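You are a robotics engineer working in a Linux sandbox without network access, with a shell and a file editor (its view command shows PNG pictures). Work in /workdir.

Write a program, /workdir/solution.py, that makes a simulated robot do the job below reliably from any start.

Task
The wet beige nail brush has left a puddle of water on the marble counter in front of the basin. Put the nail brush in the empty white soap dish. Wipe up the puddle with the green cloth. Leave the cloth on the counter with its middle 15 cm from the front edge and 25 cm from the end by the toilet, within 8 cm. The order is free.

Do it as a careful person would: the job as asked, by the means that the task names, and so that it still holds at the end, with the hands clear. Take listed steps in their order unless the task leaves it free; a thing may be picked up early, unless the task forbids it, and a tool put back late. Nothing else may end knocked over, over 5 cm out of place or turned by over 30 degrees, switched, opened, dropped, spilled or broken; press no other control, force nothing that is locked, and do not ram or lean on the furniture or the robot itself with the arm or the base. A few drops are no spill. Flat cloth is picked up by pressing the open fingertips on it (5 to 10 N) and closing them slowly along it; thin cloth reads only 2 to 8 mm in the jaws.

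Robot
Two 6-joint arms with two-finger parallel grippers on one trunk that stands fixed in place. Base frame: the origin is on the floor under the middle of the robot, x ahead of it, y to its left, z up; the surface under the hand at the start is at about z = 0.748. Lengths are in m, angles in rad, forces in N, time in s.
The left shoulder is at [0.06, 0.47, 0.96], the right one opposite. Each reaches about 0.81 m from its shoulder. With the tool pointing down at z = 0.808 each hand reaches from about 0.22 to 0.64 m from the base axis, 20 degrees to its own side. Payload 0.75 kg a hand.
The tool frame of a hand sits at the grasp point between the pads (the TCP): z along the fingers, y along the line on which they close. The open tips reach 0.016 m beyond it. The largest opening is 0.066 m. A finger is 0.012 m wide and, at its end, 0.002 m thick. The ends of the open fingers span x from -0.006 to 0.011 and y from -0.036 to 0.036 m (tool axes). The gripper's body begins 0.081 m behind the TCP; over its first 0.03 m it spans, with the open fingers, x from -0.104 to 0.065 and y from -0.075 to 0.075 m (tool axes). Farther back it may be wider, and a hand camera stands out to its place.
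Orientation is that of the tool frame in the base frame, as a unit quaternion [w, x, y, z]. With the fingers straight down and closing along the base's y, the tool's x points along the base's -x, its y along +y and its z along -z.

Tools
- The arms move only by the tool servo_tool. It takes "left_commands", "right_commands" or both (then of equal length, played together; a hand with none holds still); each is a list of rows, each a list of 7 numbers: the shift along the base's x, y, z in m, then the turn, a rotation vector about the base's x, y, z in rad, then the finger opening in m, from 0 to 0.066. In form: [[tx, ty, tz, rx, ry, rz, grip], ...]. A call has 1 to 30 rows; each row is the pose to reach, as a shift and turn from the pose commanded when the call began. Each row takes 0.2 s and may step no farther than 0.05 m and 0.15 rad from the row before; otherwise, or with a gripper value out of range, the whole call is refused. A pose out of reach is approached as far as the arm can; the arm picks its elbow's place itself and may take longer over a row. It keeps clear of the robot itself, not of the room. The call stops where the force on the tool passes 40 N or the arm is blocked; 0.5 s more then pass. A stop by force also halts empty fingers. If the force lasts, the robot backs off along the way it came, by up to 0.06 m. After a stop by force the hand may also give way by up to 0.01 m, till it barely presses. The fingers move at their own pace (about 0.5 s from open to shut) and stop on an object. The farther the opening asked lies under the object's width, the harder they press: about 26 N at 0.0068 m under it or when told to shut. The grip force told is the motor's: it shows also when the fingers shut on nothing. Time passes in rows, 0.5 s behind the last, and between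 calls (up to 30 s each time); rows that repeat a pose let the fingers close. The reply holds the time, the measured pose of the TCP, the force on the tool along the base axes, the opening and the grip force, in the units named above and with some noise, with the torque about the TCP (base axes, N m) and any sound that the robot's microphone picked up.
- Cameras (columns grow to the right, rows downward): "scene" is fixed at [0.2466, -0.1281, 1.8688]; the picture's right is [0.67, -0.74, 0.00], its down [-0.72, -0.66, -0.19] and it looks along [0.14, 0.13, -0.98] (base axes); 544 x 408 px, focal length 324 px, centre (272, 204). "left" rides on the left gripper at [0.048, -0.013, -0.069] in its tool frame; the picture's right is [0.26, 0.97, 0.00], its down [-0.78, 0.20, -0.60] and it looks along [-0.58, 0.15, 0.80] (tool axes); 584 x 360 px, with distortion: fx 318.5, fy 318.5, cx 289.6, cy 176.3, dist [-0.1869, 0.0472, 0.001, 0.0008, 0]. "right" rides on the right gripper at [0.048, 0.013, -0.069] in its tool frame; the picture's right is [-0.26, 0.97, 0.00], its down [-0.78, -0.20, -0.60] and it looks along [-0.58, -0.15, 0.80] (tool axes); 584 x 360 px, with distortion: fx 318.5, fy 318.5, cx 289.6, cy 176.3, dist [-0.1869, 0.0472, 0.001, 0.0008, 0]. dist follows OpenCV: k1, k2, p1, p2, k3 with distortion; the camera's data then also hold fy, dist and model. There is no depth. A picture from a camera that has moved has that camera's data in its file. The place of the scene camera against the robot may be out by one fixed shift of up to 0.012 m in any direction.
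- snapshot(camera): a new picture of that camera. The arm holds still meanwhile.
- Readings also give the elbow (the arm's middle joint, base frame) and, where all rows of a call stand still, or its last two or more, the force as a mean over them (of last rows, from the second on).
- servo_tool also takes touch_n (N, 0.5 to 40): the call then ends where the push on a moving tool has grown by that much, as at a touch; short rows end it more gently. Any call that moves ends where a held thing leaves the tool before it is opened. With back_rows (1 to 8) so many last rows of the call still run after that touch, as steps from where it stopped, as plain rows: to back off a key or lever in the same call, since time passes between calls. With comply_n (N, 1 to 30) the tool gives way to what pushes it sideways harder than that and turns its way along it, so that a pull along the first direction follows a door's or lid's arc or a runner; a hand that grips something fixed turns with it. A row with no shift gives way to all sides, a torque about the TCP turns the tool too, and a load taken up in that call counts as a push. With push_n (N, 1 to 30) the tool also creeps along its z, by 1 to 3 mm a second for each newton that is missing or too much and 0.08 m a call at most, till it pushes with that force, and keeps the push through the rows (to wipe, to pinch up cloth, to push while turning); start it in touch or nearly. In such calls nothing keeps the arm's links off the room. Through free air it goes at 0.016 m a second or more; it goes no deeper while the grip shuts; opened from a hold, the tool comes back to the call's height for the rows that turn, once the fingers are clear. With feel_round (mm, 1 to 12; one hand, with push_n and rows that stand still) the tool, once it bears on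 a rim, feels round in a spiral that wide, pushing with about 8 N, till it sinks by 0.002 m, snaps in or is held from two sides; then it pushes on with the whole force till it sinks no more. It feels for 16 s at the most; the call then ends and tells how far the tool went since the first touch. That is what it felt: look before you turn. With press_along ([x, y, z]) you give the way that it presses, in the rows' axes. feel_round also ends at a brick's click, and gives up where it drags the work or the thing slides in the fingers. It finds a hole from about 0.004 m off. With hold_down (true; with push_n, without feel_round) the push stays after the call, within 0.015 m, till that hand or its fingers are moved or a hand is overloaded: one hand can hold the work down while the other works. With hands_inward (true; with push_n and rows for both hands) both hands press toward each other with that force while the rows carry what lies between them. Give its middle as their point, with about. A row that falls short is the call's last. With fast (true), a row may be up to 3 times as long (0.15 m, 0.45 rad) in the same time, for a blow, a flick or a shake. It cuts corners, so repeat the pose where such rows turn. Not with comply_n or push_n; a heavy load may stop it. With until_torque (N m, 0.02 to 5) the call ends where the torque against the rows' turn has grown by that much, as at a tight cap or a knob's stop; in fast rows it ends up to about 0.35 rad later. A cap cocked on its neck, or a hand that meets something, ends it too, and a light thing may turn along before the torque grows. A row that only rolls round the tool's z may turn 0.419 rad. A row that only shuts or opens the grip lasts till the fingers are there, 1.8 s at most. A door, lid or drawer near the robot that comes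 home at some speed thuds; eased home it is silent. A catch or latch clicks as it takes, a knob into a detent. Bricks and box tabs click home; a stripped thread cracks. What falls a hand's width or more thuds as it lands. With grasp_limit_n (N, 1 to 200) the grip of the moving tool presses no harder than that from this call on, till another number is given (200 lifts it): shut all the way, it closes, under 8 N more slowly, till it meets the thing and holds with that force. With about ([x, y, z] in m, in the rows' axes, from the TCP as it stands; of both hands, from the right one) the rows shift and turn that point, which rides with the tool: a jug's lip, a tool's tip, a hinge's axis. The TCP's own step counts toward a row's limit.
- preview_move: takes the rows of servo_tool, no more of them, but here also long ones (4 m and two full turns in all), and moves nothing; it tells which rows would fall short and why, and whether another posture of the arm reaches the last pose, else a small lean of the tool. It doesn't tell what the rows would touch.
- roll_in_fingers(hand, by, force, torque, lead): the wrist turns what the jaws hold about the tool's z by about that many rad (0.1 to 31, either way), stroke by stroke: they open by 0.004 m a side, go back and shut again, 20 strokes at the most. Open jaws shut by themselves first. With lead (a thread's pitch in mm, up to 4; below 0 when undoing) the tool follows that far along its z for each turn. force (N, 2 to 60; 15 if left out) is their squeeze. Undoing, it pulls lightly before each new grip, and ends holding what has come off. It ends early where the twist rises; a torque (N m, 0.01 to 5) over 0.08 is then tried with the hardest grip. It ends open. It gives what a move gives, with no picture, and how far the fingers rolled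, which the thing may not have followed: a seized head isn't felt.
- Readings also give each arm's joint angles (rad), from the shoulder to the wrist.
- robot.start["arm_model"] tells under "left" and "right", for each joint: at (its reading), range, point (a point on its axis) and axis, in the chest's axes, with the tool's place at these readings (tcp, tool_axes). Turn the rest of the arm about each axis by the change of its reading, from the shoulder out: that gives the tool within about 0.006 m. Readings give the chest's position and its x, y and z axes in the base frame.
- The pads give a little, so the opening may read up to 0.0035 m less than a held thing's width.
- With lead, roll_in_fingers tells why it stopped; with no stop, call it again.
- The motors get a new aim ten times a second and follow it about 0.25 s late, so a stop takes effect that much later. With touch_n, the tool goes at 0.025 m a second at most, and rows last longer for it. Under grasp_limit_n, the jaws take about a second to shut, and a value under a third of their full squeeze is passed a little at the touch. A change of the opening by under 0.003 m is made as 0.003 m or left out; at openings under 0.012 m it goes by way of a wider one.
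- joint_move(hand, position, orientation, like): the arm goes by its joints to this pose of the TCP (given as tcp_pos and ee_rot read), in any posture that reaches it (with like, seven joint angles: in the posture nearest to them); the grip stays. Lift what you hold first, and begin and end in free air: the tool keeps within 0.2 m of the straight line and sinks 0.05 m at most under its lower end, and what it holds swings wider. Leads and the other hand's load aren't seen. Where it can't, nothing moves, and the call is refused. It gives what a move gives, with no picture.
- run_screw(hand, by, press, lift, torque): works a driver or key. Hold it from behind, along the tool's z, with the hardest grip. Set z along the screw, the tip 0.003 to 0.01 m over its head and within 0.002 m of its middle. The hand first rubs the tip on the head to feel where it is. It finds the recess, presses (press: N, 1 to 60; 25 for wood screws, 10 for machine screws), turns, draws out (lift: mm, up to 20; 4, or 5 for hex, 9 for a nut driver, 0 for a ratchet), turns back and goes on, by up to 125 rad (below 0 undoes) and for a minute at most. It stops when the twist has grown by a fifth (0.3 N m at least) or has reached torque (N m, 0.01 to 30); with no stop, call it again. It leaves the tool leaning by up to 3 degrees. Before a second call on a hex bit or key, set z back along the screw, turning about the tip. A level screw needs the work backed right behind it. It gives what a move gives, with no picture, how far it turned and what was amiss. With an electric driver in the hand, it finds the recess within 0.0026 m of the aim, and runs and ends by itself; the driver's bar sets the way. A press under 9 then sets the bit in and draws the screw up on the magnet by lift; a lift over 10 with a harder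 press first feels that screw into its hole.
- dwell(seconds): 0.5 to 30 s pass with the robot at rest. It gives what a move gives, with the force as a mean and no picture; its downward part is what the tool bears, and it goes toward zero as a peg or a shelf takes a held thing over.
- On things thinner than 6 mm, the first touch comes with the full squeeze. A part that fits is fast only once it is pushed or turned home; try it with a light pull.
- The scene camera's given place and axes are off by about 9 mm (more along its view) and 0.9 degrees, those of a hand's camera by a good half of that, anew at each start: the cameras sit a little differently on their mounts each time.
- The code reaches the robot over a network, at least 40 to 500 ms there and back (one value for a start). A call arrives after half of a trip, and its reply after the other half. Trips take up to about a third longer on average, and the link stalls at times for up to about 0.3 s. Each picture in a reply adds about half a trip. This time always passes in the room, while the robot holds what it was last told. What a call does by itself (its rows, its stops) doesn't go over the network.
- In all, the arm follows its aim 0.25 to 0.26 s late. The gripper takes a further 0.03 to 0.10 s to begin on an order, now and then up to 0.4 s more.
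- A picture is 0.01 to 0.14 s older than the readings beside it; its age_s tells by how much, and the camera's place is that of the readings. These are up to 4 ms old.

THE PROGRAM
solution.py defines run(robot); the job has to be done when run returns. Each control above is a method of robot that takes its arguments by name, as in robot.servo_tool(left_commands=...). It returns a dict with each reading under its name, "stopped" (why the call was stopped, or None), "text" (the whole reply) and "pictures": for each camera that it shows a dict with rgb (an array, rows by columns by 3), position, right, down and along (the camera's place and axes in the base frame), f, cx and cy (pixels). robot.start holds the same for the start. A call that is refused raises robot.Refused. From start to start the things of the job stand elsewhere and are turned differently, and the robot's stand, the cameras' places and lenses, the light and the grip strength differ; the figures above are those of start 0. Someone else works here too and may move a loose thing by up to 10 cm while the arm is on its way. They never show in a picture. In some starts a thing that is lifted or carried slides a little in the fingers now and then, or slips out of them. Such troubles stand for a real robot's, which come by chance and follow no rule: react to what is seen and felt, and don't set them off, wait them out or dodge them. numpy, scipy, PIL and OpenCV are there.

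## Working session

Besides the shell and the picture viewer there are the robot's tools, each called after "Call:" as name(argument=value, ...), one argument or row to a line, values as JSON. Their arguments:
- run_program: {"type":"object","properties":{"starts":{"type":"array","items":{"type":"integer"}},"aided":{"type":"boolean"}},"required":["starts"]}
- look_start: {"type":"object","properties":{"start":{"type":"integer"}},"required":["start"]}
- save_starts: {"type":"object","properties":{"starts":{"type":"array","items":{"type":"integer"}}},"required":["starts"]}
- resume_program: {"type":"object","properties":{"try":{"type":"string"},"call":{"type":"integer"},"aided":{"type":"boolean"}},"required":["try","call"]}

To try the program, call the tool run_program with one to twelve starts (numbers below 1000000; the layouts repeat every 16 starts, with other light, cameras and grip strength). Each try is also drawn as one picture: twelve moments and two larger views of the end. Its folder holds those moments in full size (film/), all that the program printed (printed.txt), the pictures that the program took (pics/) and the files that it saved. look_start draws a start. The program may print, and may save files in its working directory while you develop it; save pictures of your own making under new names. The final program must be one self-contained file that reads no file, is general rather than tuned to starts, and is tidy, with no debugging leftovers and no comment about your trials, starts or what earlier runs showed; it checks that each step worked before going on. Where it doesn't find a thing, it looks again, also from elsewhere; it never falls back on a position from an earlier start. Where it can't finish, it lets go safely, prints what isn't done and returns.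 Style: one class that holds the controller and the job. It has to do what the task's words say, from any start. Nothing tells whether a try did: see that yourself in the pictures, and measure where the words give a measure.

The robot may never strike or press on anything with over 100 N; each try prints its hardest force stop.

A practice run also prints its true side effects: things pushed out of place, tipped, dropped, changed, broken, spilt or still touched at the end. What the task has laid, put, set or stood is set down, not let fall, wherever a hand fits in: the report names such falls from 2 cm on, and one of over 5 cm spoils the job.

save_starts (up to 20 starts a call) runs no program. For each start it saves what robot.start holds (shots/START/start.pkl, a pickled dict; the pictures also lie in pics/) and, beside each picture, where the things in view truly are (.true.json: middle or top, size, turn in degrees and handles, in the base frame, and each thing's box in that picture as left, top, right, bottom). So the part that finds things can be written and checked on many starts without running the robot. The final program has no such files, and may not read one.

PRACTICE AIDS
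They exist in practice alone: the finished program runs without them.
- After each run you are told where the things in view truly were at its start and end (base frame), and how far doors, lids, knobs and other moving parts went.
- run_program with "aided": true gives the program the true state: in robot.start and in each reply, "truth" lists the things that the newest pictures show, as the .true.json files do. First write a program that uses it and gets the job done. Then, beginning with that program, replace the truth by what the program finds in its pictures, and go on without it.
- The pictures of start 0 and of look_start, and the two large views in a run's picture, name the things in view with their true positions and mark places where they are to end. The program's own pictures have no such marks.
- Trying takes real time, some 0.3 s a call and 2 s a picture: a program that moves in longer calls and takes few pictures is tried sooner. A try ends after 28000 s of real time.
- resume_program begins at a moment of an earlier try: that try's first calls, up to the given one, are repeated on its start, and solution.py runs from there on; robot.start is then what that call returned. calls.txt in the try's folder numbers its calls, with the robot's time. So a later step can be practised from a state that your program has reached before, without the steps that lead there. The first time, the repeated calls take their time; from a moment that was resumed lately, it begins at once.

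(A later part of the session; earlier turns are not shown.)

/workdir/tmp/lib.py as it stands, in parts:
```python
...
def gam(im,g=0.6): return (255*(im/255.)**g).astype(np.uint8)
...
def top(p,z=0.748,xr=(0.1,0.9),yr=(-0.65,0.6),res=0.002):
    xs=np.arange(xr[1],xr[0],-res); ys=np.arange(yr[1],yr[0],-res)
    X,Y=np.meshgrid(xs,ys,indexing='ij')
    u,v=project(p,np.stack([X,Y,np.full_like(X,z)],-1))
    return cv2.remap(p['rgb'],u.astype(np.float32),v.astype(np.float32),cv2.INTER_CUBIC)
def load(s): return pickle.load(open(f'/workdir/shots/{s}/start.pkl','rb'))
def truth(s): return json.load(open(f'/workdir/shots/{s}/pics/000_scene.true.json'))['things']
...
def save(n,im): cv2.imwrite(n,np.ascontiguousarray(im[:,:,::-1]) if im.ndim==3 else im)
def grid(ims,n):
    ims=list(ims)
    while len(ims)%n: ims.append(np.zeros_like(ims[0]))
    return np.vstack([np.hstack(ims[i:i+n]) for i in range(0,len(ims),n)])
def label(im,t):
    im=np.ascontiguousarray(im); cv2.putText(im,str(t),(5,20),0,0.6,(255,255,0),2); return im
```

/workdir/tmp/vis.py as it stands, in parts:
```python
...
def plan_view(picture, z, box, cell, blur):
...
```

```bash
cd /workdir; ls; echo; cat dev2.py; echo ------; cat tmp/vis.py; echo -----; cat tmp/lib.py
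```

```text
dev.py
dev2.py
pics
runs
shots
solution.py
start0
tmp

import numpy as np, pickle
from scipy.spatial.transform import Rotation as Rot
DOWN=Rot.from_quat([0,1,0,0])
SH={'left':np.array([0.06,0.47,0.96]),'right':np.array([0.06,-0.47,0.96])}
def wrap(a,period=2*np.pi): return (a+period/2)%period-period/2
def orient(yaw=0,pitch=0,roll=0):
    return Rot.from_euler('ZYX',[yaw,-pitch,roll])*DOWN
def bearing(h,p): return np.arctan2(p[1]-SH[h][1],p[0]-SH[h][0])
HULL=np.array([(x,y,-0.04) for x in(-.02,.02) for y in(-.068,.068)]+[(.07,y,-.065) for y in(-.035,.035)]+[(x,y,-.081) for x in(-.104,.065) for y in(-.075,.075)]+[(0,y,.016) for y in(-.036,.036)])
def fits(h,p,ang):
    R=orient(*ang); d=np.linalg.norm(p-R.apply([0,0,0.2])-SH[h]); q=p+R.apply(HULL)
    return 0.16<d<0.572 and np.all((q[:,0]>0.188)|(q[:,2]>0.835))
class C:
    def __init__(s,r):
        s.r=r; s.last=r.start; s.grip={'left':.066,'right':.066}; s.log=[]; s.out=open('out.txt','w')
    def say(s,*a): print(*a,file=s.out,flush=True)
    def pos(s,h): return np.array(s.last[h+'_tcp_pos'])
    def rot(s,h):
        w,x,y,z=s.last[h+'_ee_rot']; return Rot.from_quat([x,y,z,w])
    def ang(s,h):
        y,p,r=(s.rot(h)*DOWN.inv()).as_euler('ZYX'); b=bearing(h,s.pos(h))
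        return np.array([b+wrap(y-b),-p,r])
    def rows(s,h,rows,**kw):
        s.last=s.r.servo_tool(**{h+'_commands':[list(map(float,r)) for r in rows]},**kw)
        s.say('  ',h,np.round(s.pos(h),4),np.round(np.degrees(s.ang(h))),'F',s.last[h+'_ft_force'],'gap',s.last[h+'_finger_gap'],s.last[h+'_grasp_force'],(s.last['stopped'] or '')[:90],'REACH' if 'out of reach' in s.last['text'] else '',s.last['time'])
    def go(s,h,p,ang,step=0.04,tol=0.012,tries=3,**kw):
        p=np.array(p,float); ang=np.array(ang,float); s.say('go',np.round(p,4),np.round(np.degrees(ang)))
        for k in range(tries):
            d=p-s.pos(h); a0=s.ang(h); da=ang-a0
            if k and np.linalg.norm(d)<tol and np.abs(da).max()<4*tol: break
            n=int(max(1,np.ceil(np.linalg.norm(d)/step),np.ceil(np.abs(da).sum()/0.14))); R0=s.rot(h).inv()
            rows=[[*(d*i/n),*(orient(*(a0+da*i/n))*R0).as_rotvec(),s.grip[h]] for i in range(1,n+1)][:20]
            s.rows(h,rows,**kw)
            if s.last['stopped']: return False
        return True
    def snap(s,c,tag):
        r=s.r.snapshot(camera=c); s.log.append((c,r,s.last,tag)); pickle.dump(s.log,open('log.pkl','wb'))
        s.T.update({t['name']:t for t in r.get('truth',[]) if 'centre' in t})
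        return r
def choose(h,p,yaw,pitches,rolls):
    b=bearing(h,p); y0=b+wrap(yaw-b,np.pi)
    c=[(y,pi,ro) for y in(y0,y0-np.pi*np.sign(y0-b)) if abs(y-b)<2.4 for pi in pitches for ro in rolls]
    c=[a for a in c if fits(h,p,a)]
    return min(c,key=lambda a:abs(a[1])+2.5*abs(a[2])+0.05*abs(a[0]-b))
------
import cv2
import numpy as np
from scipy.spatial.transform import Rotation

COUNTER_Z = 0.748
OPEN = 0.066
# Outline of one open finger as its camera sees it (tool axes, the finger on the +y side).
FINGER = np.array([[0.0154, 0.0488, -0.014], [0.0106, 0.0328, 0.016],
                   [0.0003, 0.0330, 0.016], [-0.0055, 0.0350, -0.014]])
# length, width, corner radius, height of the outline over the counter, usual colour contrast
BRUSH = dict(length=0.095, width=0.036, corner=0.012, height=0.030, colour="red", contrast=0.12)
DISH = dict(length=0.125, width=0.090, corner=0.024, height=0.022, colour="blue", contrast=0.12)


def wrap(angle, period=2 * np.pi):
    return (angle + period / 2) % period - period / 2


def project(picture, points):
    offset = points - picture["position"]
    depth = np.maximum(offset @ picture["along"], 1e-3)
    x, y = offset @ picture["right"] / depth, offset @ picture["down"] / depth
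    x, y = np.clip(x, -1.6, 1.6), np.clip(y, -1.6, 1.6)
    k1, k2, p1, p2, k3 = picture.get("dist", (0, 0, 0, 0, 0))
    r2 = x * x + y * y
    gain = 1 + r2 * (k1 + r2 * (k2 + r2 * k3))
    u = x * gain + 2 * p1 * x * y + p2 * (r2 + 2 * x * x)
    v = y * gain + 2 * p2 * x * y + p1 * (r2 + 2 * y * y)
    return np.stack([picture["cx"] + picture["f"] * u,
                     picture["cy"] + picture.get("fy", picture["f"]) * v], -1).astype(np.float32)


def sample(image, pixels):
    return cv2.remap(image, pixels, None, cv2.INTER_LINEAR, borderMode=cv2.BORDER_CONSTANT)


def finger_outline(side, gap, stretch=1.0):
    corners = FINGER.copy()
    corners[[0, 3]] = corners[[1, 2]] + stretch * (corners[[0, 3]] - corners[[1, 2]])
    corners[:, 1] = side * (corners[:, 1] - (OPEN - gap) / 2)
    return np.concatenate([np.linspace(a, b, 8, endpoint=False) for a, b in zip(corners, corners[1:])])


SHIFTS = np.stack(np.meshgrid(*[np.arange(-0.015, 0.0151, 0.001)] * 3), -1).reshape(-1, 3)


def mount_votes(picture, tcp, axes):
    light = np.log(cv2.GaussianBlur(picture["rgb"].astype(np.float32).mean(2), (0, 0), 1.2) + 8)
    votes = 0
    for side in (-1, 1):
        points = tcp + finger_outline(side, OPEN) @ axes.T
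        along = np.gradient(project(picture, points), axis=0)
        outward = side * along[:, ::-1] * np.float32([-1, 1]) / np.linalg.norm(along, axis=1, keepdims=True)
        pixels = project(picture, points - (SHIFTS @ axes.T)[:, None])
        step = sample(light, pixels + 2.5 * outward) - sample(light, pixels - 2.5 * outward)
        votes = votes + np.tanh(step / 0.5).mean(1)
    return votes


def clear_of_fingers(picture, tcp, axes, gap):
    hidden = np.zeros(picture["rgb"].shape[:2], np.uint8)
    for side in (-1, 1):
        edge = project(picture, tcp + finger_outline(side, gap, 2.2) @ axes.T)
        rim = [[picture["cx"] + side * 900, edge[0, 1]], *edge, [edge[-1, 0], 900], [picture["cx"] + side * 900, 900]]
        cv2.fillPoly(hidden, [np.int32(rim)], 1)
    return cv2.dilate(hidden, np.ones((11, 11))) == 0


def plan_view(picture, z, box, cell, blur):
    xs, ys = np.arange(box[0], box[1], cell), np.arange(box[2], box[3], cell)
    x, y = np.meshgrid(xs, ys, indexing="ij")
    pixels = project(picture, np.stack([x, y, np.full_like(x, z)], -1))
    clear = picture.get("clear", np.ones(picture["rgb"].shape[:2], bool))
    seen = sample(clear.astype(np.float32), pixels) > 0.99
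    rgb = sample(cv2.GaussianBlur(picture["rgb"].astype(np.float32), (0, 0), 0.7), pixels) * seen[..., None]
    weight = cv2.GaussianBlur(seen.astype(np.float32), (0, 0), blur / cell)
    r, g, b = np.log(cv2.GaussianBlur(rgb, (0, 0), blur / cell) / (weight[..., None] + 1e-6) + 4).transpose(2, 0, 1)
    return dict(x=x, y=y, cell=cell, seen=seen, red=r - g, blue=b - (r + g) / 2, light=(r + g + b) / 3)


def outline(thing, count=36):
    half = np.array([thing["length"], thing["width"]]) / 2 - thing["corner"]
    turn = (np.arange(64) + 0.5) * np.pi / 32
    ring = np.stack([np.cos(turn), np.sin(turn)], -1)
    ring = np.sign(ring) * half + thing["corner"] * ring
    ring = np.vstack([ring, ring[:1]])
    way = np.r_[0, np.cumsum(np.linalg.norm(np.diff(ring, axis=0), axis=1))]
    at = np.linspace(0, way[-1], count, endpoint=False)
    points = np.stack([np.interp(at, way, ring[:, i]) for i in (0, 1)], -1)
    normals = points - np.clip(points, -half, half)
    return points, normals / np.linalg.norm(normals, axis=1, keepdims=True)


def match(picture, thing, box, yaws, cell, z=None):
    """Best pose (x, y, yaw) of the thing's outline with its middle in box; the share of the outline that shows; the share in sight."""
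    z = COUNTER_Z + thing["height"] if z is None else z
    pad = int((thing["length"] / 2 + 0.015) / cell) + 2
    margin = (pad + 0.01) * cell
    view = plan_view(picture, z, np.add(box, [-margin, margin, -margin, margin]), cell, 0.8 * cell)
    colour = np.where(view["seen"], view[thing["colour"]], np.nan).astype(np.float32)
    rows, columns = colour.shape
    points, normals = outline(thing)
    reach = 0.002 + cell
    best = (-1.0,)
    for yaw in yaws:
        turn = np.array([[np.cos(yaw), np.sin(yaw)], [-np.sin(yaw), np.cos(yaw)]])
        inner, outer = (np.rint((points + sign * reach * normals) @ turn / cell).astype(int) + pad for sign in (-1, 1))
        score, sight = np.zeros((2, rows - 2 * pad, columns - 2 * pad), np.float32)
        for pair in zip(inner, outer):
            a, b = (colour[i:i + rows - 2 * pad, j:j + columns - 2 * pad] for i, j in pair)
            step = np.tanh((a - b) / thing["contrast"])
            known = ~np.isnan(step)
            score += np.where(known, step, 0)
            sight += known
        merit = cv2.GaussianBlur(score - 0.2 * sight, (0, 0), 1.0)
        i, j = np.unravel_index(np.argmax(merit), merit.shape)
        if len(best) == 1 or merit[i, j] > best[0]:
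            pose = np.array([view["x"][i + pad, 0], view["y"][0, j + pad], yaw])
            best = (merit[i, j], pose, score[i, j] / len(points), sight[i, j] / len(points))
    return best[1:]


def around(point, radius):
    return point[0] - radius, point[0] + radius, point[1] - radius, point[1] + radius


def locate(picture, thing, box, z=None):
    pose, _, _ = match(picture, thing, box, np.radians(np.arange(0, 180, 10)), 0.003, z)
    cell = 0.001 if "clear" in picture else 0.002
    return match(picture, thing, around(pose, 0.008), pose[2] + np.radians(np.arange(-9, 10, 1.5)), cell, z)
-----
import cv2, numpy as np, json, pickle
def gam(im,g=0.6): return (255*(im/255.)**g).astype(np.uint8)
def project(p,P):
    d=P-np.asarray(p['position'])
    z=d@np.asarray(p['along']); x=d@np.asarray(p['right'])/z; y=d@np.asarray(p['down'])/z
    ok=z>0.01
    if 'dist' in p:
        k1,k2,p1,p2,k3=p['dist']; r2=x*x+y*y
        ok&=r2<2.2
        g=1+k1*r2+k2*r2**2+k3*r2**3
        x,y=x*g+2*p1*x*y+p2*(r2+2*x*x), y*g+p1*(r2+2*y*y)+2*p2*x*y
    u=p['cx']+p['f']*x; v=p['cy']+p.get('fy',p['f'])*y
    return np.where(ok,u,-10),np.where(ok,v,-10)
def top(p,z=0.748,xr=(0.1,0.9),yr=(-0.65,0.6),res=0.002):
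    xs=np.arange(xr[1],xr[0],-res); ys=np.arange(yr[1],yr[0],-res)
    X,Y=np.meshgrid(xs,ys,indexing='ij')
    u,v=project(p,np.stack([X,Y,np.full_like(X,z)],-1))
    return cv2.remap(p['rgb'],u.astype(np.float32),v.astype(np.float32),cv2.INTER_CUBIC)
def load(s): return pickle.load(open(f'/workdir/shots/{s}/start.pkl','rb'))
def truth(s): return json.load(open(f'/workdir/shots/{s}/pics/000_scene.true.json'))['things']
def loadpic(path):
    p=json.load(open(path.replace('.png','.json')))
    p={k:(np.array(v) if isinstance(v,list) else v) for k,v in p.items()}
    p['rgb']=cv2.imread(path)[:,:,::-1].copy()
    return p
def save(n,im): cv2.imwrite(n,np.ascontiguousarray(im[:,:,::-1]) if im.ndim==3 else im)
def grid(ims,n):
    ims=list(ims)
    while len(ims)%n: ims.append(np.zeros_like(ims[0]))
    return np.vstack([np.hstack(ims[i:i+n]) for i in range(0,len(ims),n)])
def label(im,t):
    im=np.ascontiguousarray(im); cv2.putText(im,str(t),(5,20),0,0.6,(255,255,0),2); return im
```

```bash
cd /workdir; cat solution.py | tail -n 130; echo -----; cat tmp/tv.py; echo ----; cat tmp/m10.py; echo; cat tmp/m4.py; ls runs; nproc; free -g
```

```text
import numpy as np, pickle
from scipy.spatial.transform import Rotation as Rot
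DOWN=Rot.from_quat([0,1,0,0])
SH={'left':np.array([0.06,0.47,0.96]),'right':np.array([0.06,-0.47,0.96])}
def wrap(a,period=2*np.pi): return (a+period/2)%period-period/2
def orient(yaw=0,pitch=0,roll=0):
    return Rot.from_euler('ZYX',[yaw,-pitch,roll])*DOWN
def bearing(h,p): return np.arctan2(p[1]-SH[h][1],p[0]-SH[h][0])
HULL=np.array([(x,y,-0.04) for x in(-.02,.02) for y in(-.068,.068)]+[(.07,y,-.065) for y in(-.035,.035)]+[(x,y,-.081) for x in(-.104,.065) for y in(-.075,.075)]+[(0,y,.016) for y in(-.036,.036)])
def fits(h,p,ang):
    R=orient(*ang); d=np.linalg.norm(p-R.apply([0,0,0.2])-SH[h]); q=p+R.apply(HULL)
    return 0.16<d<0.572 and np.all((q[:,0]>0.188)|(q[:,2]>0.835))
class C:
    def __init__(s,r):
        s.r=r; s.last=r.start; s.grip={'left':.066,'right':.066}; s.log=[]; s.out=open('out.txt','w')
    def say(s,*a): print(*a,file=s.out,flush=True)
    def pos(s,h): return np.array(s.last[h+'_tcp_pos'])
    def rot(s,h):
        w,x,y,z=s.last[h+'_ee_rot']; return Rot.from_quat([x,y,z,w])
    def ang(s,h):
        y,p,r=(s.rot(h)*DOWN.inv()).as_euler('ZYX'); b=bearing(h,s.pos(h))
        return np.array([b+wrap(y-b),-p,r])
    def rows(s,h,rows,**kw):
        s.last=s.r.servo_tool(**{h+'_commands':[list(map(float,r)) for r in rows]},**kw)
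        s.say('  ',h,np.round(s.pos(h),4),np.round(np.degrees(s.ang(h))),'F',s.last[h+'_ft_force'],'gap',s.last[h+'_finger_gap'],s.last[h+'_grasp_force'],(s.last['stopped'] or '')[:90],'REACH' if 'out of reach' in s.last['text'] else '',s.last['time'])
    def go(s,h,p,ang,step=0.04,tol=0.012,tries=3,**kw):
        p=np.array(p,float); ang=np.array(ang,float); s.say('go',np.round(p,4),np.round(np.degrees(ang)))
        for k in range(tries):
            d=p-s.pos(h); a0=s.ang(h); da=ang-a0
            if k and np.linalg.norm(d)<tol and np.abs(da).max()<4*tol: break
            n=int(max(1,np.ceil(np.linalg.norm(d)/step),np.ceil(np.abs(da).sum()/0.14))); R0=s.rot(h).inv()
            rows=[[*(d*i/n),*(orient(*(a0+da*i/n))*R0).as_rotvec(),s.grip[h]] for i in range(1,n+1)][:20]
            s.rows(h,rows,**kw)
            if s.last['stopped']: return False
        return True
    def snap(s,c,tag):
        r=s.r.snapshot(camera=c); s.log.append((c,r,s.last,tag)); pickle.dump(s.log,open('log.pkl','wb'))
        s.T.update({t['name']:t for t in r.get('truth',[]) if 'centre' in t})
        return r
def choose(h,p,yaw,pitches,rolls):
    b=bearing(h,p); y0=b+wrap(yaw-b,np.pi)
    c=[(y,pi,ro) for y in(y0,y0-np.pi*np.sign(y0-b)) if abs(y-b)<2.4 for pi in pitches for ro in rolls]
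    c=[a for a in c if fits(h,p,a)]
    return min(c,key=lambda a:abs(a[1])+2.5*abs(a[2])+0.05*abs(a[0]-b))
def run(robot):
    c=C(robot); c.T={t['name']:t for t in robot.start['truth'] if 'centre' in t}; h='right'
    c.go('left',[0.3,0.52,1.0],[0,0,0],tries=1); c.go('right',[0.3,-0.64,1.0],[0,0,0],tries=1)
    c.snap('scene','survey')
    if 'soap dish' not in c.T:
        t=[t for t in robot.start['truth'] if t['name']=='soap dish'][0]; c.T['soap dish']=dict(centre=t['top'],yaw=t['yaw'])
    G=np.arange(-12,13)*0.05
    for k in range(3):
        t=c.T['nail brush']; b=np.array([*t['centre'][:2],0.778]); a=choose(h,b,np.radians(t['yaw']),G,G); R=orient(*a)
        if k==0: c.go(h,b+R.apply([0.05,0,-0.11]),a,tries=1); c.snap(h,'brush_far')
        c.go(h,b+R.apply([0.02,0,-0.06]),a); c.snap(h,'brush_near')
        if np.linalg.norm(c.T['nail brush']['centre'][:2]-b[:2])<0.005: break
    c.go(h,b+R.apply([0,0,-0.032]),a,tol=0.004,step=0.015); c.snap(h,'brush_over')
    c.say('truth',c.T['nail brush'])
    c.go(h,b,a,tries=1,step=0.008,touch_n=6); c.snap(h,'brush_at')
    c.grip[h]=0; c.rows(h,[[0]*7]); c.snap(h,'brush_shut'); zg=c.pos(h)[2]
    c.go(h,c.pos(h)+[0,0,0.07],a,step=0.02,tries=1); c.snap(h,'held'); c.say('truth',c.T['nail brush'])
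    t=c.T['soap dish']; d=np.array([*t['centre'][:2],zg+0.010]); a=choose(h,d,np.radians(t['yaw']),[a[1]],G); R=orient(*a)
    f=np.array([np.cos(a[0]),np.sin(a[0]),0])
    c.go(h,d+[0,0,0.06]-0.06*f,a); c.snap(h,'dish_far')
    c.go(h,d+[0,0,0.06],a); c.snap(h,'dish_high')
    c.go(h,d+[0,0,0.03],a,tol=0.004,step=0.015); c.snap(h,'dish_near'); c.say('truth',c.T['nail brush'],c.T['soap dish'])
    c.go(h,d-[0,0,0.015],a,tries=1,step=0.005,touch_n=3); c.snap(h,'dish_at'); c.say('truth',c.T['nail brush'])
    c.grip[h]=0.052; c.rows(h,[[0]*6+[0.052]])
    c.go(h,c.pos(h)+[0,0,0.07],a,step=0.02,tries=1); c.grip[h]=0.066
    c.go(h,d+[0,0,0.08]-0.04*f,a,tries=1); c.snap(h,'done'); c.say('truth',c.T['nail brush'])
    c.go(h,[c.pos(h)[0],c.pos(h)[1],0.95],a,tries=1); c.go('right',[0.3,-0.64,1.0],[0,0,0],tries=1); c.snap('scene','after')
    c.go('left',[0.38,0.36,0.95],[2.0,0,0],tries=2); c.snap('left','corner')
-----
from lib import load,truth,save,grid,gam,label
from vis import *
import pickle,glob,time
def tool(last,h):
    w,x,y,z=last[h+'_ee_rot']; return np.array(last[h+'_tcp_pos']),Rotation.from_quat([x,y,z,w]).as_matrix()
ims=[]
for d in sorted(glob.glob('../runs/008_*')):
    log=pickle.load(open(d+'/log.pkl','rb')); votes=0; print(d)
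    for c,r,last,tag in log:
        p=dict(r['pictures'][c]); T={t['name']:t for t in r['truth'] if 'centre' in t}; t0=time.time(); note=''
        if c=='left': continue
        if c!='scene':
            tcp,ax=tool(last,c); gap=last[c+'_finger_gap']
            if gap>0.064:
                v=mount_votes(p,tcp,ax); votes=votes+v; note=str(np.round(SHIFTS[np.argmax(v)]*1000))+' %.2f'%v.max()
            p['position']=p['position']+ax@SHIFTS[np.argmax(votes)]; p['clear']=clear_of_fingers(p,tcp,ax,gap)
        out=[]
        for name,th in(('nail brush',BRUSH),('soap dish',DISH)):
            if name not in T: continue
            if c!='scene' and not(tag.startswith('brush') and th is BRUSH or tag=='done'): continue
            t=T[name]; box=(0.19,0.62,-0.62,0.35) if c=='scene' else around(t['centre'],0.1)
            z=None if th is DISH else t['centre'][2]-0.765+0.778
            pose,sc,si=locate(p,th,box,z); a=np.radians(t['yaw']); e=pose[:2]-t['centre'][:2]
            if c!='scene': a=np.arctan2(-ax[1,0],-ax[0,0])
            out.append('%s al %5.1f lat %5.1f yaw %5.1f sc %.2f/%.2f'%(name[5:],1000*(e@[np.cos(a),np.sin(a)]),1000*(e@[-np.sin(a),np.cos(a)]),np.degrees(wrap(pose[2]-np.radians(t['yaw']),np.pi)),sc,si))
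        if out: print('  %-11s'%tag,' | '.join(out),note,'%.1fs'%(time.time()-t0))
----
from lib import *
import sys
ims=[]
for d in sys.argv[2:]:
    log=pickle.load(open(d+'/log.pkl','rb'))
    for c,r,last,tag in log:
        if tag in sys.argv[1].split(','): ims.append(label(cv2.resize(gam(r['pictures'][c]['rgb'],0.7),(438,270)),d[-2:]+tag))
save('v.png',grid(ims,4))

from lib import *
import glob,sys
fs=sorted(f for f in glob.glob(sys.argv[1]+'/pics/*.png'))
if len(sys.argv)>2: fs=fs[int(sys.argv[2]):int(sys.argv[3])]
save('v.png',grid([label(cv2.resize(gam(loadpic(f)['rgb'],0.7),(584,360)),f.split('/')[-1][:-4]) for f in fs],3))
002_start3
003_start1
004_start1
005_start13
006_start16
006_start18
006_start21
006_start27
006_start29
007_start16
007_start25
008_start32
008_start40
008_start41
008_start43
008_start45
008_start46
2
               total        used        free      shared  buff/cache   available
Mem:               3           0           3           0           0           3
Swap:              0           0           0
```

View /workdir/start0/pics/000_scene.png

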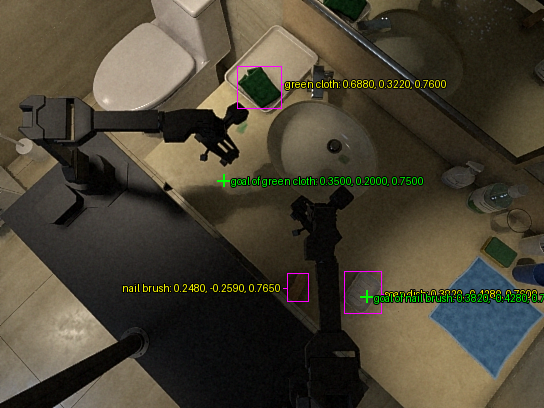

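```bash
cd /workdir/tmp; cat > m20.py <<'E'
from lib import *
import glob
ims=[]
for d in sorted(glob.glob('../runs/008_*'))+sorted(glob.glob('../runs/006_*'))[:2]:
    log=pickle.load(open(d+'/log.pkl','rb'))
    if isinstance(log,tuple): log=log[1]
    for e in log:
        if e[-1]=='survey':
            p=e[1]['pictures']['scene']; ims.append(label(gam(top(p,xr=(0.05,0.85),yr=(-0.65,0.75),res=0.003),0.7),d[-2:])); break
save('v.png',grid(ims,3))
E
python m20.py; for s in $(seq 0 15); do python - <<E
from lib import *
print($s,[(t['name'],t.get('centre',t.get('top')),t.get('yaw')) for t in truth($s) if any(k in t['name'] for k in('nail','dish','green','pudd'))])
E
done; cat ../shots/0/pics/000_scene.true.json | head -c 3000
```

```text
0 [('nail brush', [0.248, -0.259, 0.765], -167.0), ('soap dish', [0.382, -0.428, 0.758], -174.0), ('green cloth', [0.688, 0.322, 0.76], None), ('soap dish', [0.382, -0.428, 0.76], -174.0)]
1 [('nail brush', [0.346, -0.138, 0.765], -53.0), ('soap dish', [0.473, -0.387, 0.758], -145.0), ('green cloth', [0.688, 0.372, 0.76], None)]
2 [('nail brush', [0.341, 0.023, 0.765], 164.0), ('soap dish', [0.385, -0.219, 0.758], 85.0), ('green cloth', [0.638, 0.372, 0.76], None), ('soap dish', [0.385, -0.219, 0.76], 85.0)]
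3 [('nail brush', [0.364, 0.041, 0.765], -26.0), ('soap dish', [0.394, -0.239, 0.758], -96.0), ('green cloth', [0.688, 0.372, 0.76], None), ('soap dish', [0.394, -0.239, 0.76], -96.0)]
4 [('nail brush', [0.34, -0.067, 0.765], 111.0), ('soap dish', [0.391, -0.265, 0.758], 115.0), ('green cloth', [0.638, 0.372, 0.76], None), ('soap dish', [0.391, -0.265, 0.76], 115.0)]
5 [('nail brush', [0.344, -0.006, 0.765], -170.0), ('soap dish', [0.408, -0.257, 0.758], -155.0), ('green cloth', [0.638, 0.372, 0.76], None), ('soap dish', [0.408, -0.257, 0.76], -155.0)]
6 [('nail brush', [0.268, 0.01, 0.765], 42.0), ('soap dish', [0.42, -0.214, 0.758], -43.0), ('green cloth', [0.638, 0.372, 0.76], None), ('soap dish', [0.42, -0.214, 0.76], -43.0)]
7 [('nail brush', [0.374, -0.097, 0.765], -129.0), ('soap dish', [0.376, -0.289, 0.758], 80.0), ('green cloth', [0.638, 0.372, 0.76], None), ('soap dish', [0.376, -0.289, 0.76], 80.0)]
8 [('nail brush', [0.444, -0.028, 0.765], 93.0), ('soap dish', [0.43, -0.23, 0.758], 64.0), ('green cloth', [0.688, 0.372, 0.76], None), ('soap dish', [0.43, -0.23, 0.76], 64.0)]
9 [('nail brush', [0.237, -0.372, 0.765], 135.0), ('soap dish', [0.438, -0.354, 0.758], -119.0), ('green cloth', [0.688, 0.322, 0.76], None), ('soap dish', [0.438, -0.354, 0.76], -119.0)]
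10 [('nail brush', [0.441, -0.163, 0.765], 159.0), ('soap dish', [0.447, -0.309, 0.758], 157.0), ('green cloth', [0.688, 0.422, 0.76], None), ('soap dish', [0.447, -0.309, 0.76], 157.0)]
11 [('nail brush', [0.295, 0.073, 0.765], 163.0), ('soap dish', [0.249, -0.108, 0.758], 6.0), ('green cloth', [0.638, 0.372, 0.76], None), ('soap dish', [0.249, -0.108, 0.76], 6.0)]
12 [('nail brush', [0.357, -0.268, 0.765], 58.0), ('soap dish', [0.355, -0.465, 0.758], -141.0), ('green cloth', [0.688, 0.372, 0.76], None), ('soap dish', [0.355, -0.465, 0.76], -141.0)]
13 [('nail brush', [0.236, -0.161, 0.765], -51.0), ('soap dish', [0.276, -0.432, 0.758], -145.0), ('green cloth', [0.638, 0.372, 0.76], None), ('soap dish', [0.276, -0.432, 0.76], -145.0)]
14 [('nail brush', [0.346, 0.073, 0.765], -129.0), ('soap dish', [0.424, -0.157, 0.758], -155.0), ('green cloth', [0.638, 0.422, 0.76], None), ('soap dish', [0.424, -0.157, 0.76], -155.0)]
15 [('nail brush', [0.33, -0.093, 0.765], 13.0), ('soap dish', [0.369, -0.226, 0.758], 22.0), ('green cloth', [0.638, 0.372, 0.76], None), ('soap dish', [0.369, -0.226, 0.76], 22.0)]
{"time_s": 0.0, "things": [{"name": "nail brush", "centre": [0.248, -0.259, 0.765], "size": [0.095, 0.036, 0.034], "yaw": -167.0, "tilt": 0, "foot_top_z": [0.748, 0.782], "box": [287, 273, 308, 301]}, {"name": "soap dish", "top": [0.382, -0.428, 0.758], "size": [0.091, 0.056], "yaw": -174.0}, {"name": "green cloth", "centre": [0.688, 0.322, 0.76], "corners": [[0.758, 0.387, 0.752], [0.648, 0.403, 0.754], [0.635, 0.265, 0.761], [0.723, 0.248, 0.757]], "top_z": 0.777, "own_corners": [[0.697, 0.41, 0.752], [0.746, 0.367, 0.754], [0.712, 0.417, 0.752], [0.668, 0.351, 0.757]], "lies_open": 0.21, "box": [237, 66, 281, 108]}, {"name": "counter front strip", "top": [0.335, -0.25, 0.748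], "size": [1.36, 0.26], "yaw": -90.0}, {"name": "soap dish", "centre": [0.382, -0.428, 0.76], "size": [0.125, 0.09, 0.024], "yaw": -174.0, "tilt": 0, "foot_top_z": [0.748, 0.772], "box": [344, 271, 381, 313]}]}
```

View /workdir/tmp/v.png

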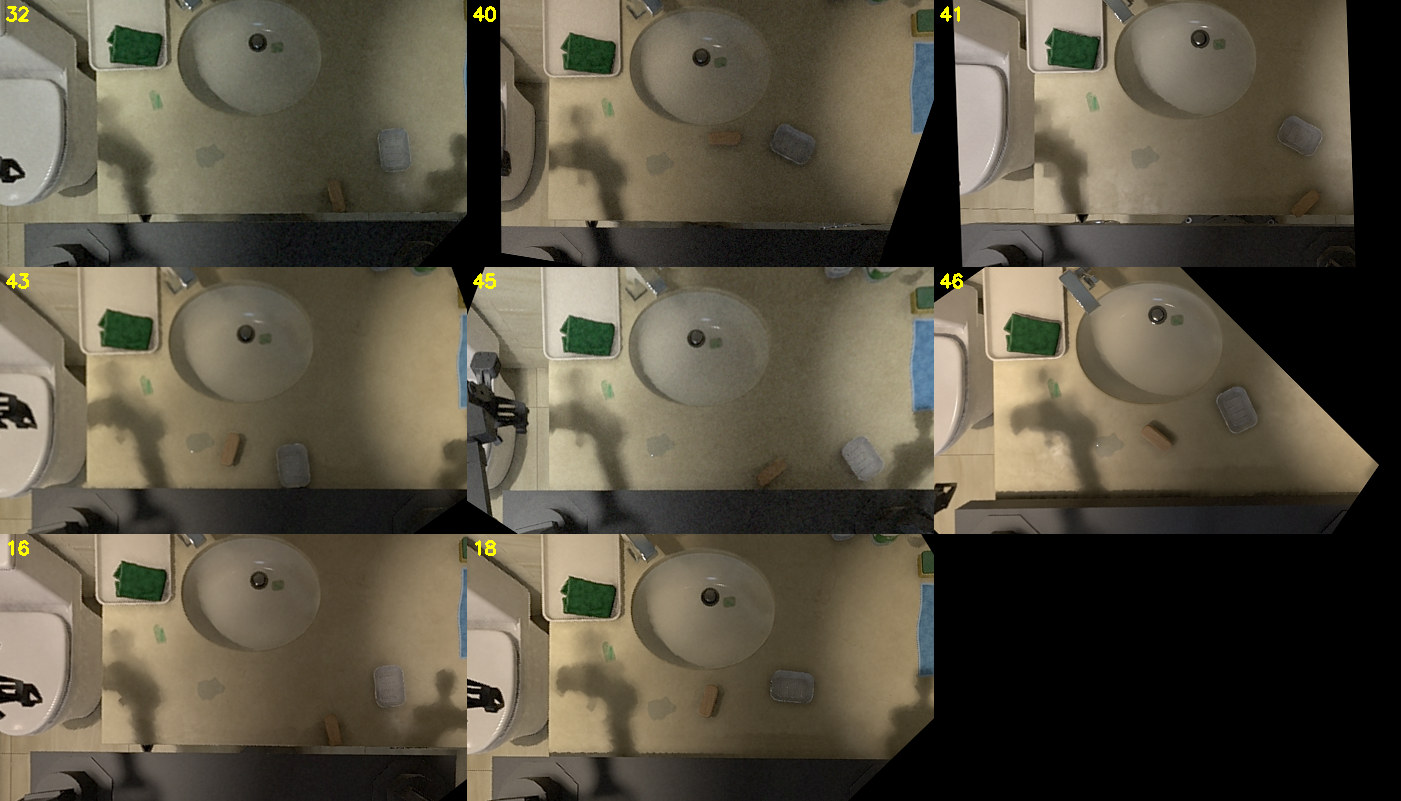

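```bash
cd /workdir/tmp; cat > data.py <<'E'
from lib import *
import glob
FRONT={0:.2,1:.2,2:.15,3:.2,4:.15,5:.15,6:.15,7:.15,8:.2,9:.2,10:.2,11:.15,12:.2,13:.15,14:.15,15:.15}
END={s:.5 for s in range(16)}; END.update({0:.45,9:.45,10:.55,14:.55})
def logs(pat=('../runs/006_*','../runs/008_*')):
    for d in sorted(sum([glob.glob(p) for p in pat],[])):
        log=pickle.load(open(d+'/log.pkl','rb'))
        if isinstance(log,tuple): log=log[1]
        yield int(d.split('start')[-1]),log
def pics(tag,**k):
    for s,log in logs(**k):
        for e in log:
            if e[-1]==tag: yield s,dict(e[1]['pictures'][e[0]]),e[2]
E
cat > m21.py <<'E'
from data import *
ims=[]
for s,p,last in pics('corner'):
    ims.append(label(cv2.resize(gam(p['rgb'],0.6),(389,240)),'%d f%.2f'%(s,FRONT[s%16])))
    t=gam(top(p,xr=(0.0,0.48),yr=(0.0,0.778),res=0.002),0.6)[:240,:389].copy()
    for x,c in((0.15,(255,0,0)),(0.2,(0,255,0))): t[int((0.48-x)/0.002),::6]=c
    ims.append(t)
save('v.png',grid(ims,4))
for s,log in logs(): print(s,[e[-1] for e in log])
E
python m21.py
```

```text
16 ['survey', 'soap dish', 'soap dish', 'nail brush', 'nail brush', 'touch', 'corner', 'puddle', 'cloth']
18 ['survey', 'soap dish', 'soap dish', 'nail brush', 'nail brush', 'touch', 'corner', 'puddle', 'cloth']
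21 ['survey', 'soap dish', 'soap dish', 'nail brush', 'nail brush', 'touch', 'corner', 'puddle', 'cloth']
27 ['survey', 'soap dish', 'soap dish', 'nail brush', 'nail brush', 'touch', 'corner', 'puddle', 'cloth']
29 ['survey', 'soap dish', 'soap dish', 'nail brush', 'nail brush', 'touch', 'corner', 'puddle', 'cloth']
32 ['survey', 'brush_far', 'brush_near', 'brush_over', 'brush_at', 'brush_shut', 'held', 'dish_far', 'dish_high', 'dish_near', 'dish_at', 'done', 'after', 'corner']
40 ['survey', 'brush_far', 'brush_near', 'brush_near', 'brush_near', 'brush_over', 'brush_at', 'brush_shut', 'held', 'dish_far', 'dish_high', 'dish_near', 'dish_at', 'done', 'after', 'corner']
41 ['survey', 'brush_far', 'brush_near', 'brush_over', 'brush_at', 'brush_shut', 'held', 'dish_far', 'dish_high', 'dish_near', 'dish_at', 'done', 'after', 'corner']
43 ['survey', 'brush_far', 'brush_near', 'brush_over', 'brush_at', 'brush_shut', 'held', 'dish_far', 'dish_high', 'dish_near', 'dish_at', 'done', 'after', 'corner']
45 ['survey', 'brush_far', 'brush_near', 'brush_over', 'brush_at', 'brush_shut', 'held', 'dish_far', 'dish_high', 'dish_near', 'dish_at', 'done', 'after', 'corner']
46 ['survey', 'brush_far', 'brush_near', 'brush_over', 'brush_at', 'brush_shut', 'held', 'dish_far', 'dish_high', 'dish_near', 'dish_at', 'done', 'after', 'corner']
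```

View /workdir/tmp/v.png

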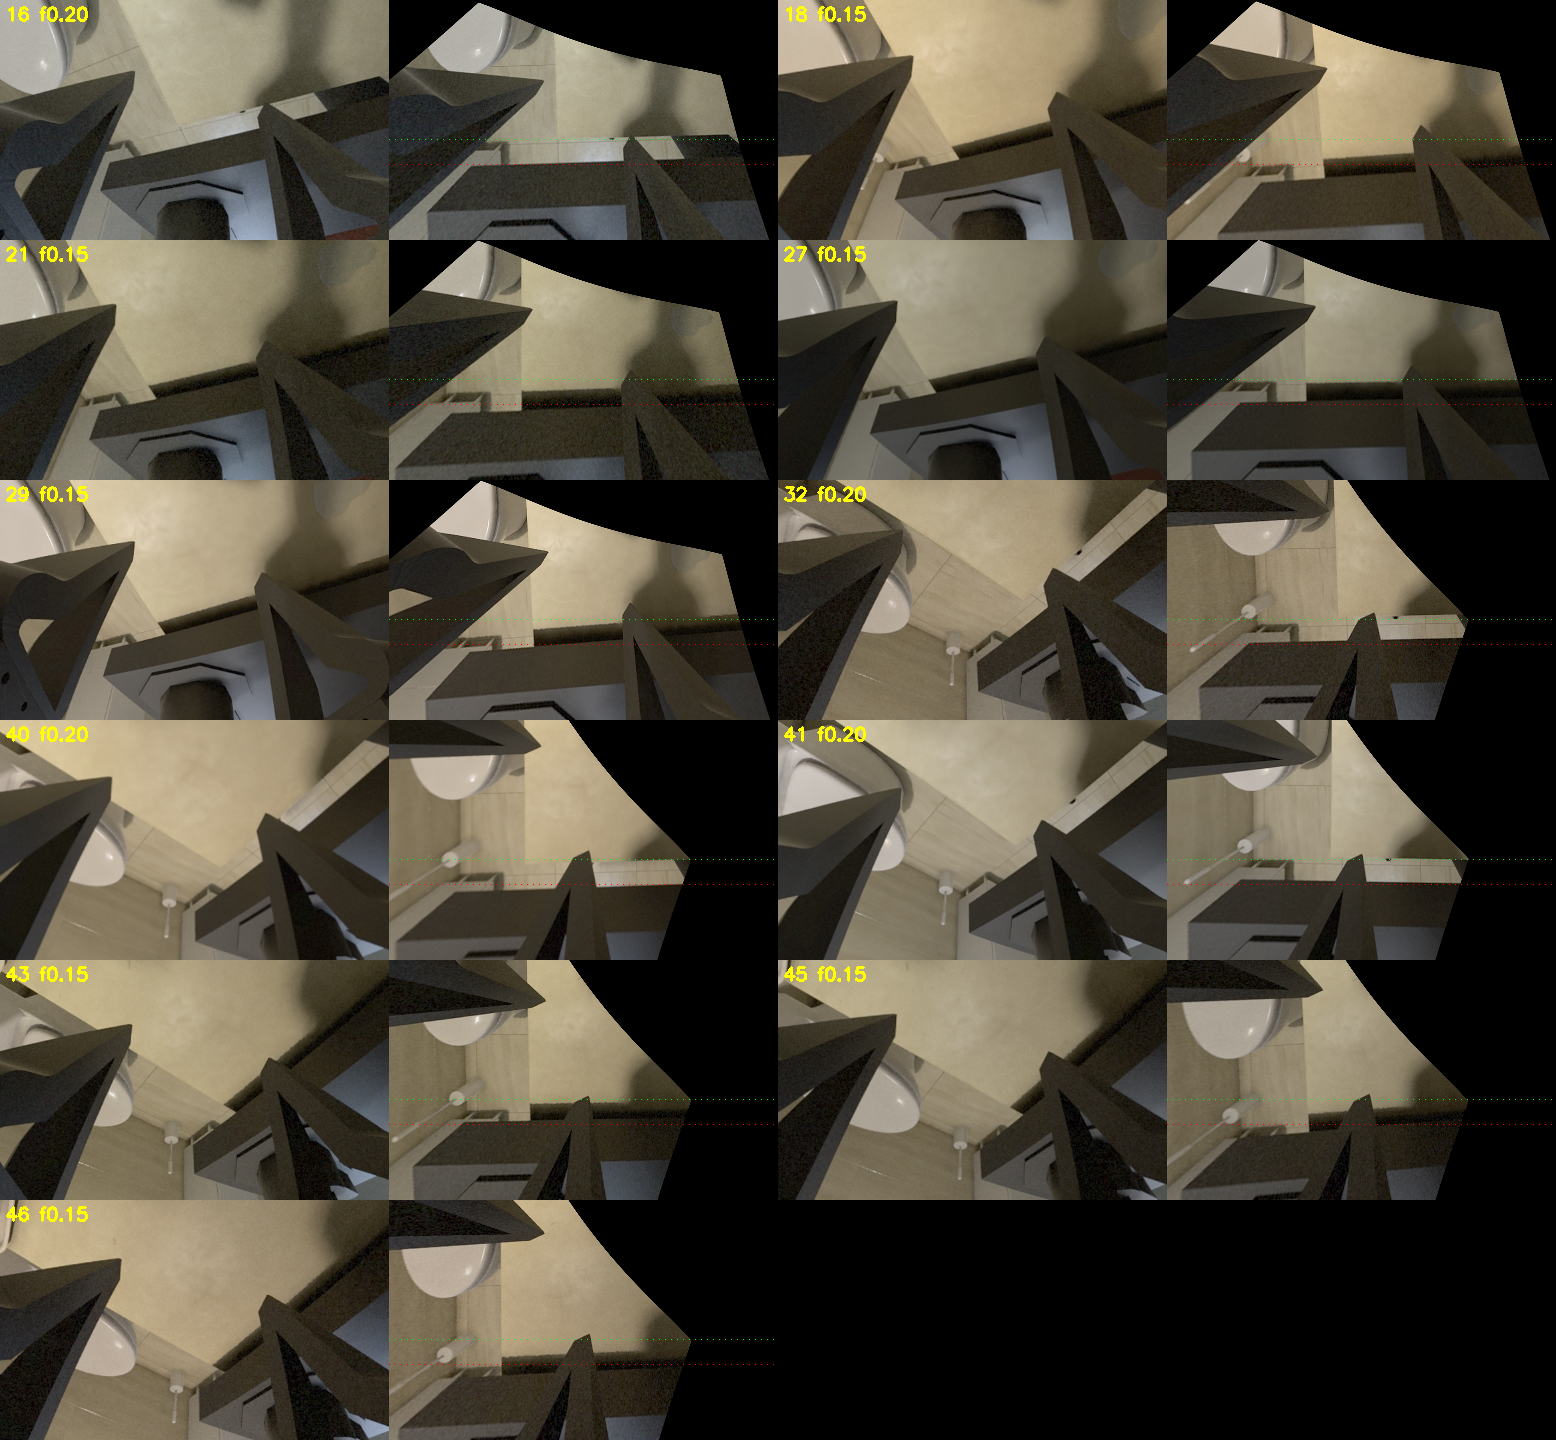

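```bash
cd /workdir/tmp; cat > pud.py <<'E'
from data import *
from vis import plan_view
from scipy import ndimage
def wetness(view):
    tint=view['blue']-1.5*view['red']; seen=view['seen']; light=view['light']
    plain=seen.copy()
    x,y=view['x']-view['x'].mean(),view['y']-view['y'].mean()
    basis=np.stack([np.ones_like(x),x,y,x*x,x*y,y*y,light,light*x,light*y],-1)
    for _ in range(4):
        fit=np.linalg.lstsq(basis[plain],tint[plain],rcond=None)[0]
        rest=tint-basis@fit
        plain=seen&(np.abs(rest)<2.5*1.48*np.median(np.abs(rest[plain]))+0.005)
    return np.where(seen,rest,0)
if __name__=='__main__':
    ims=[]
    for s,p,last in list(pics('survey'))+list(pics('puddle')):
        f,e=FRONT[s%16],END[s%16]
        v=plan_view(p,0.748,(f+0.04,f+0.29,e-0.55,e-0.03),0.002,0.004)
        w=wetness(v)
        a=gam(top(p,xr=(f+0.04,f+0.29),yr=(e-0.55,e-0.03)),0.7)[:125,:260]
        b=np.repeat(np.clip(128+w[::-1,::-1]*500,0,255).astype(np.uint8)[:125,:260,None],3,2)
        ims+= [label(a,s),b]
    save('v.png',grid(ims,6))
E
python pud.py
```

```text
(no output)
```

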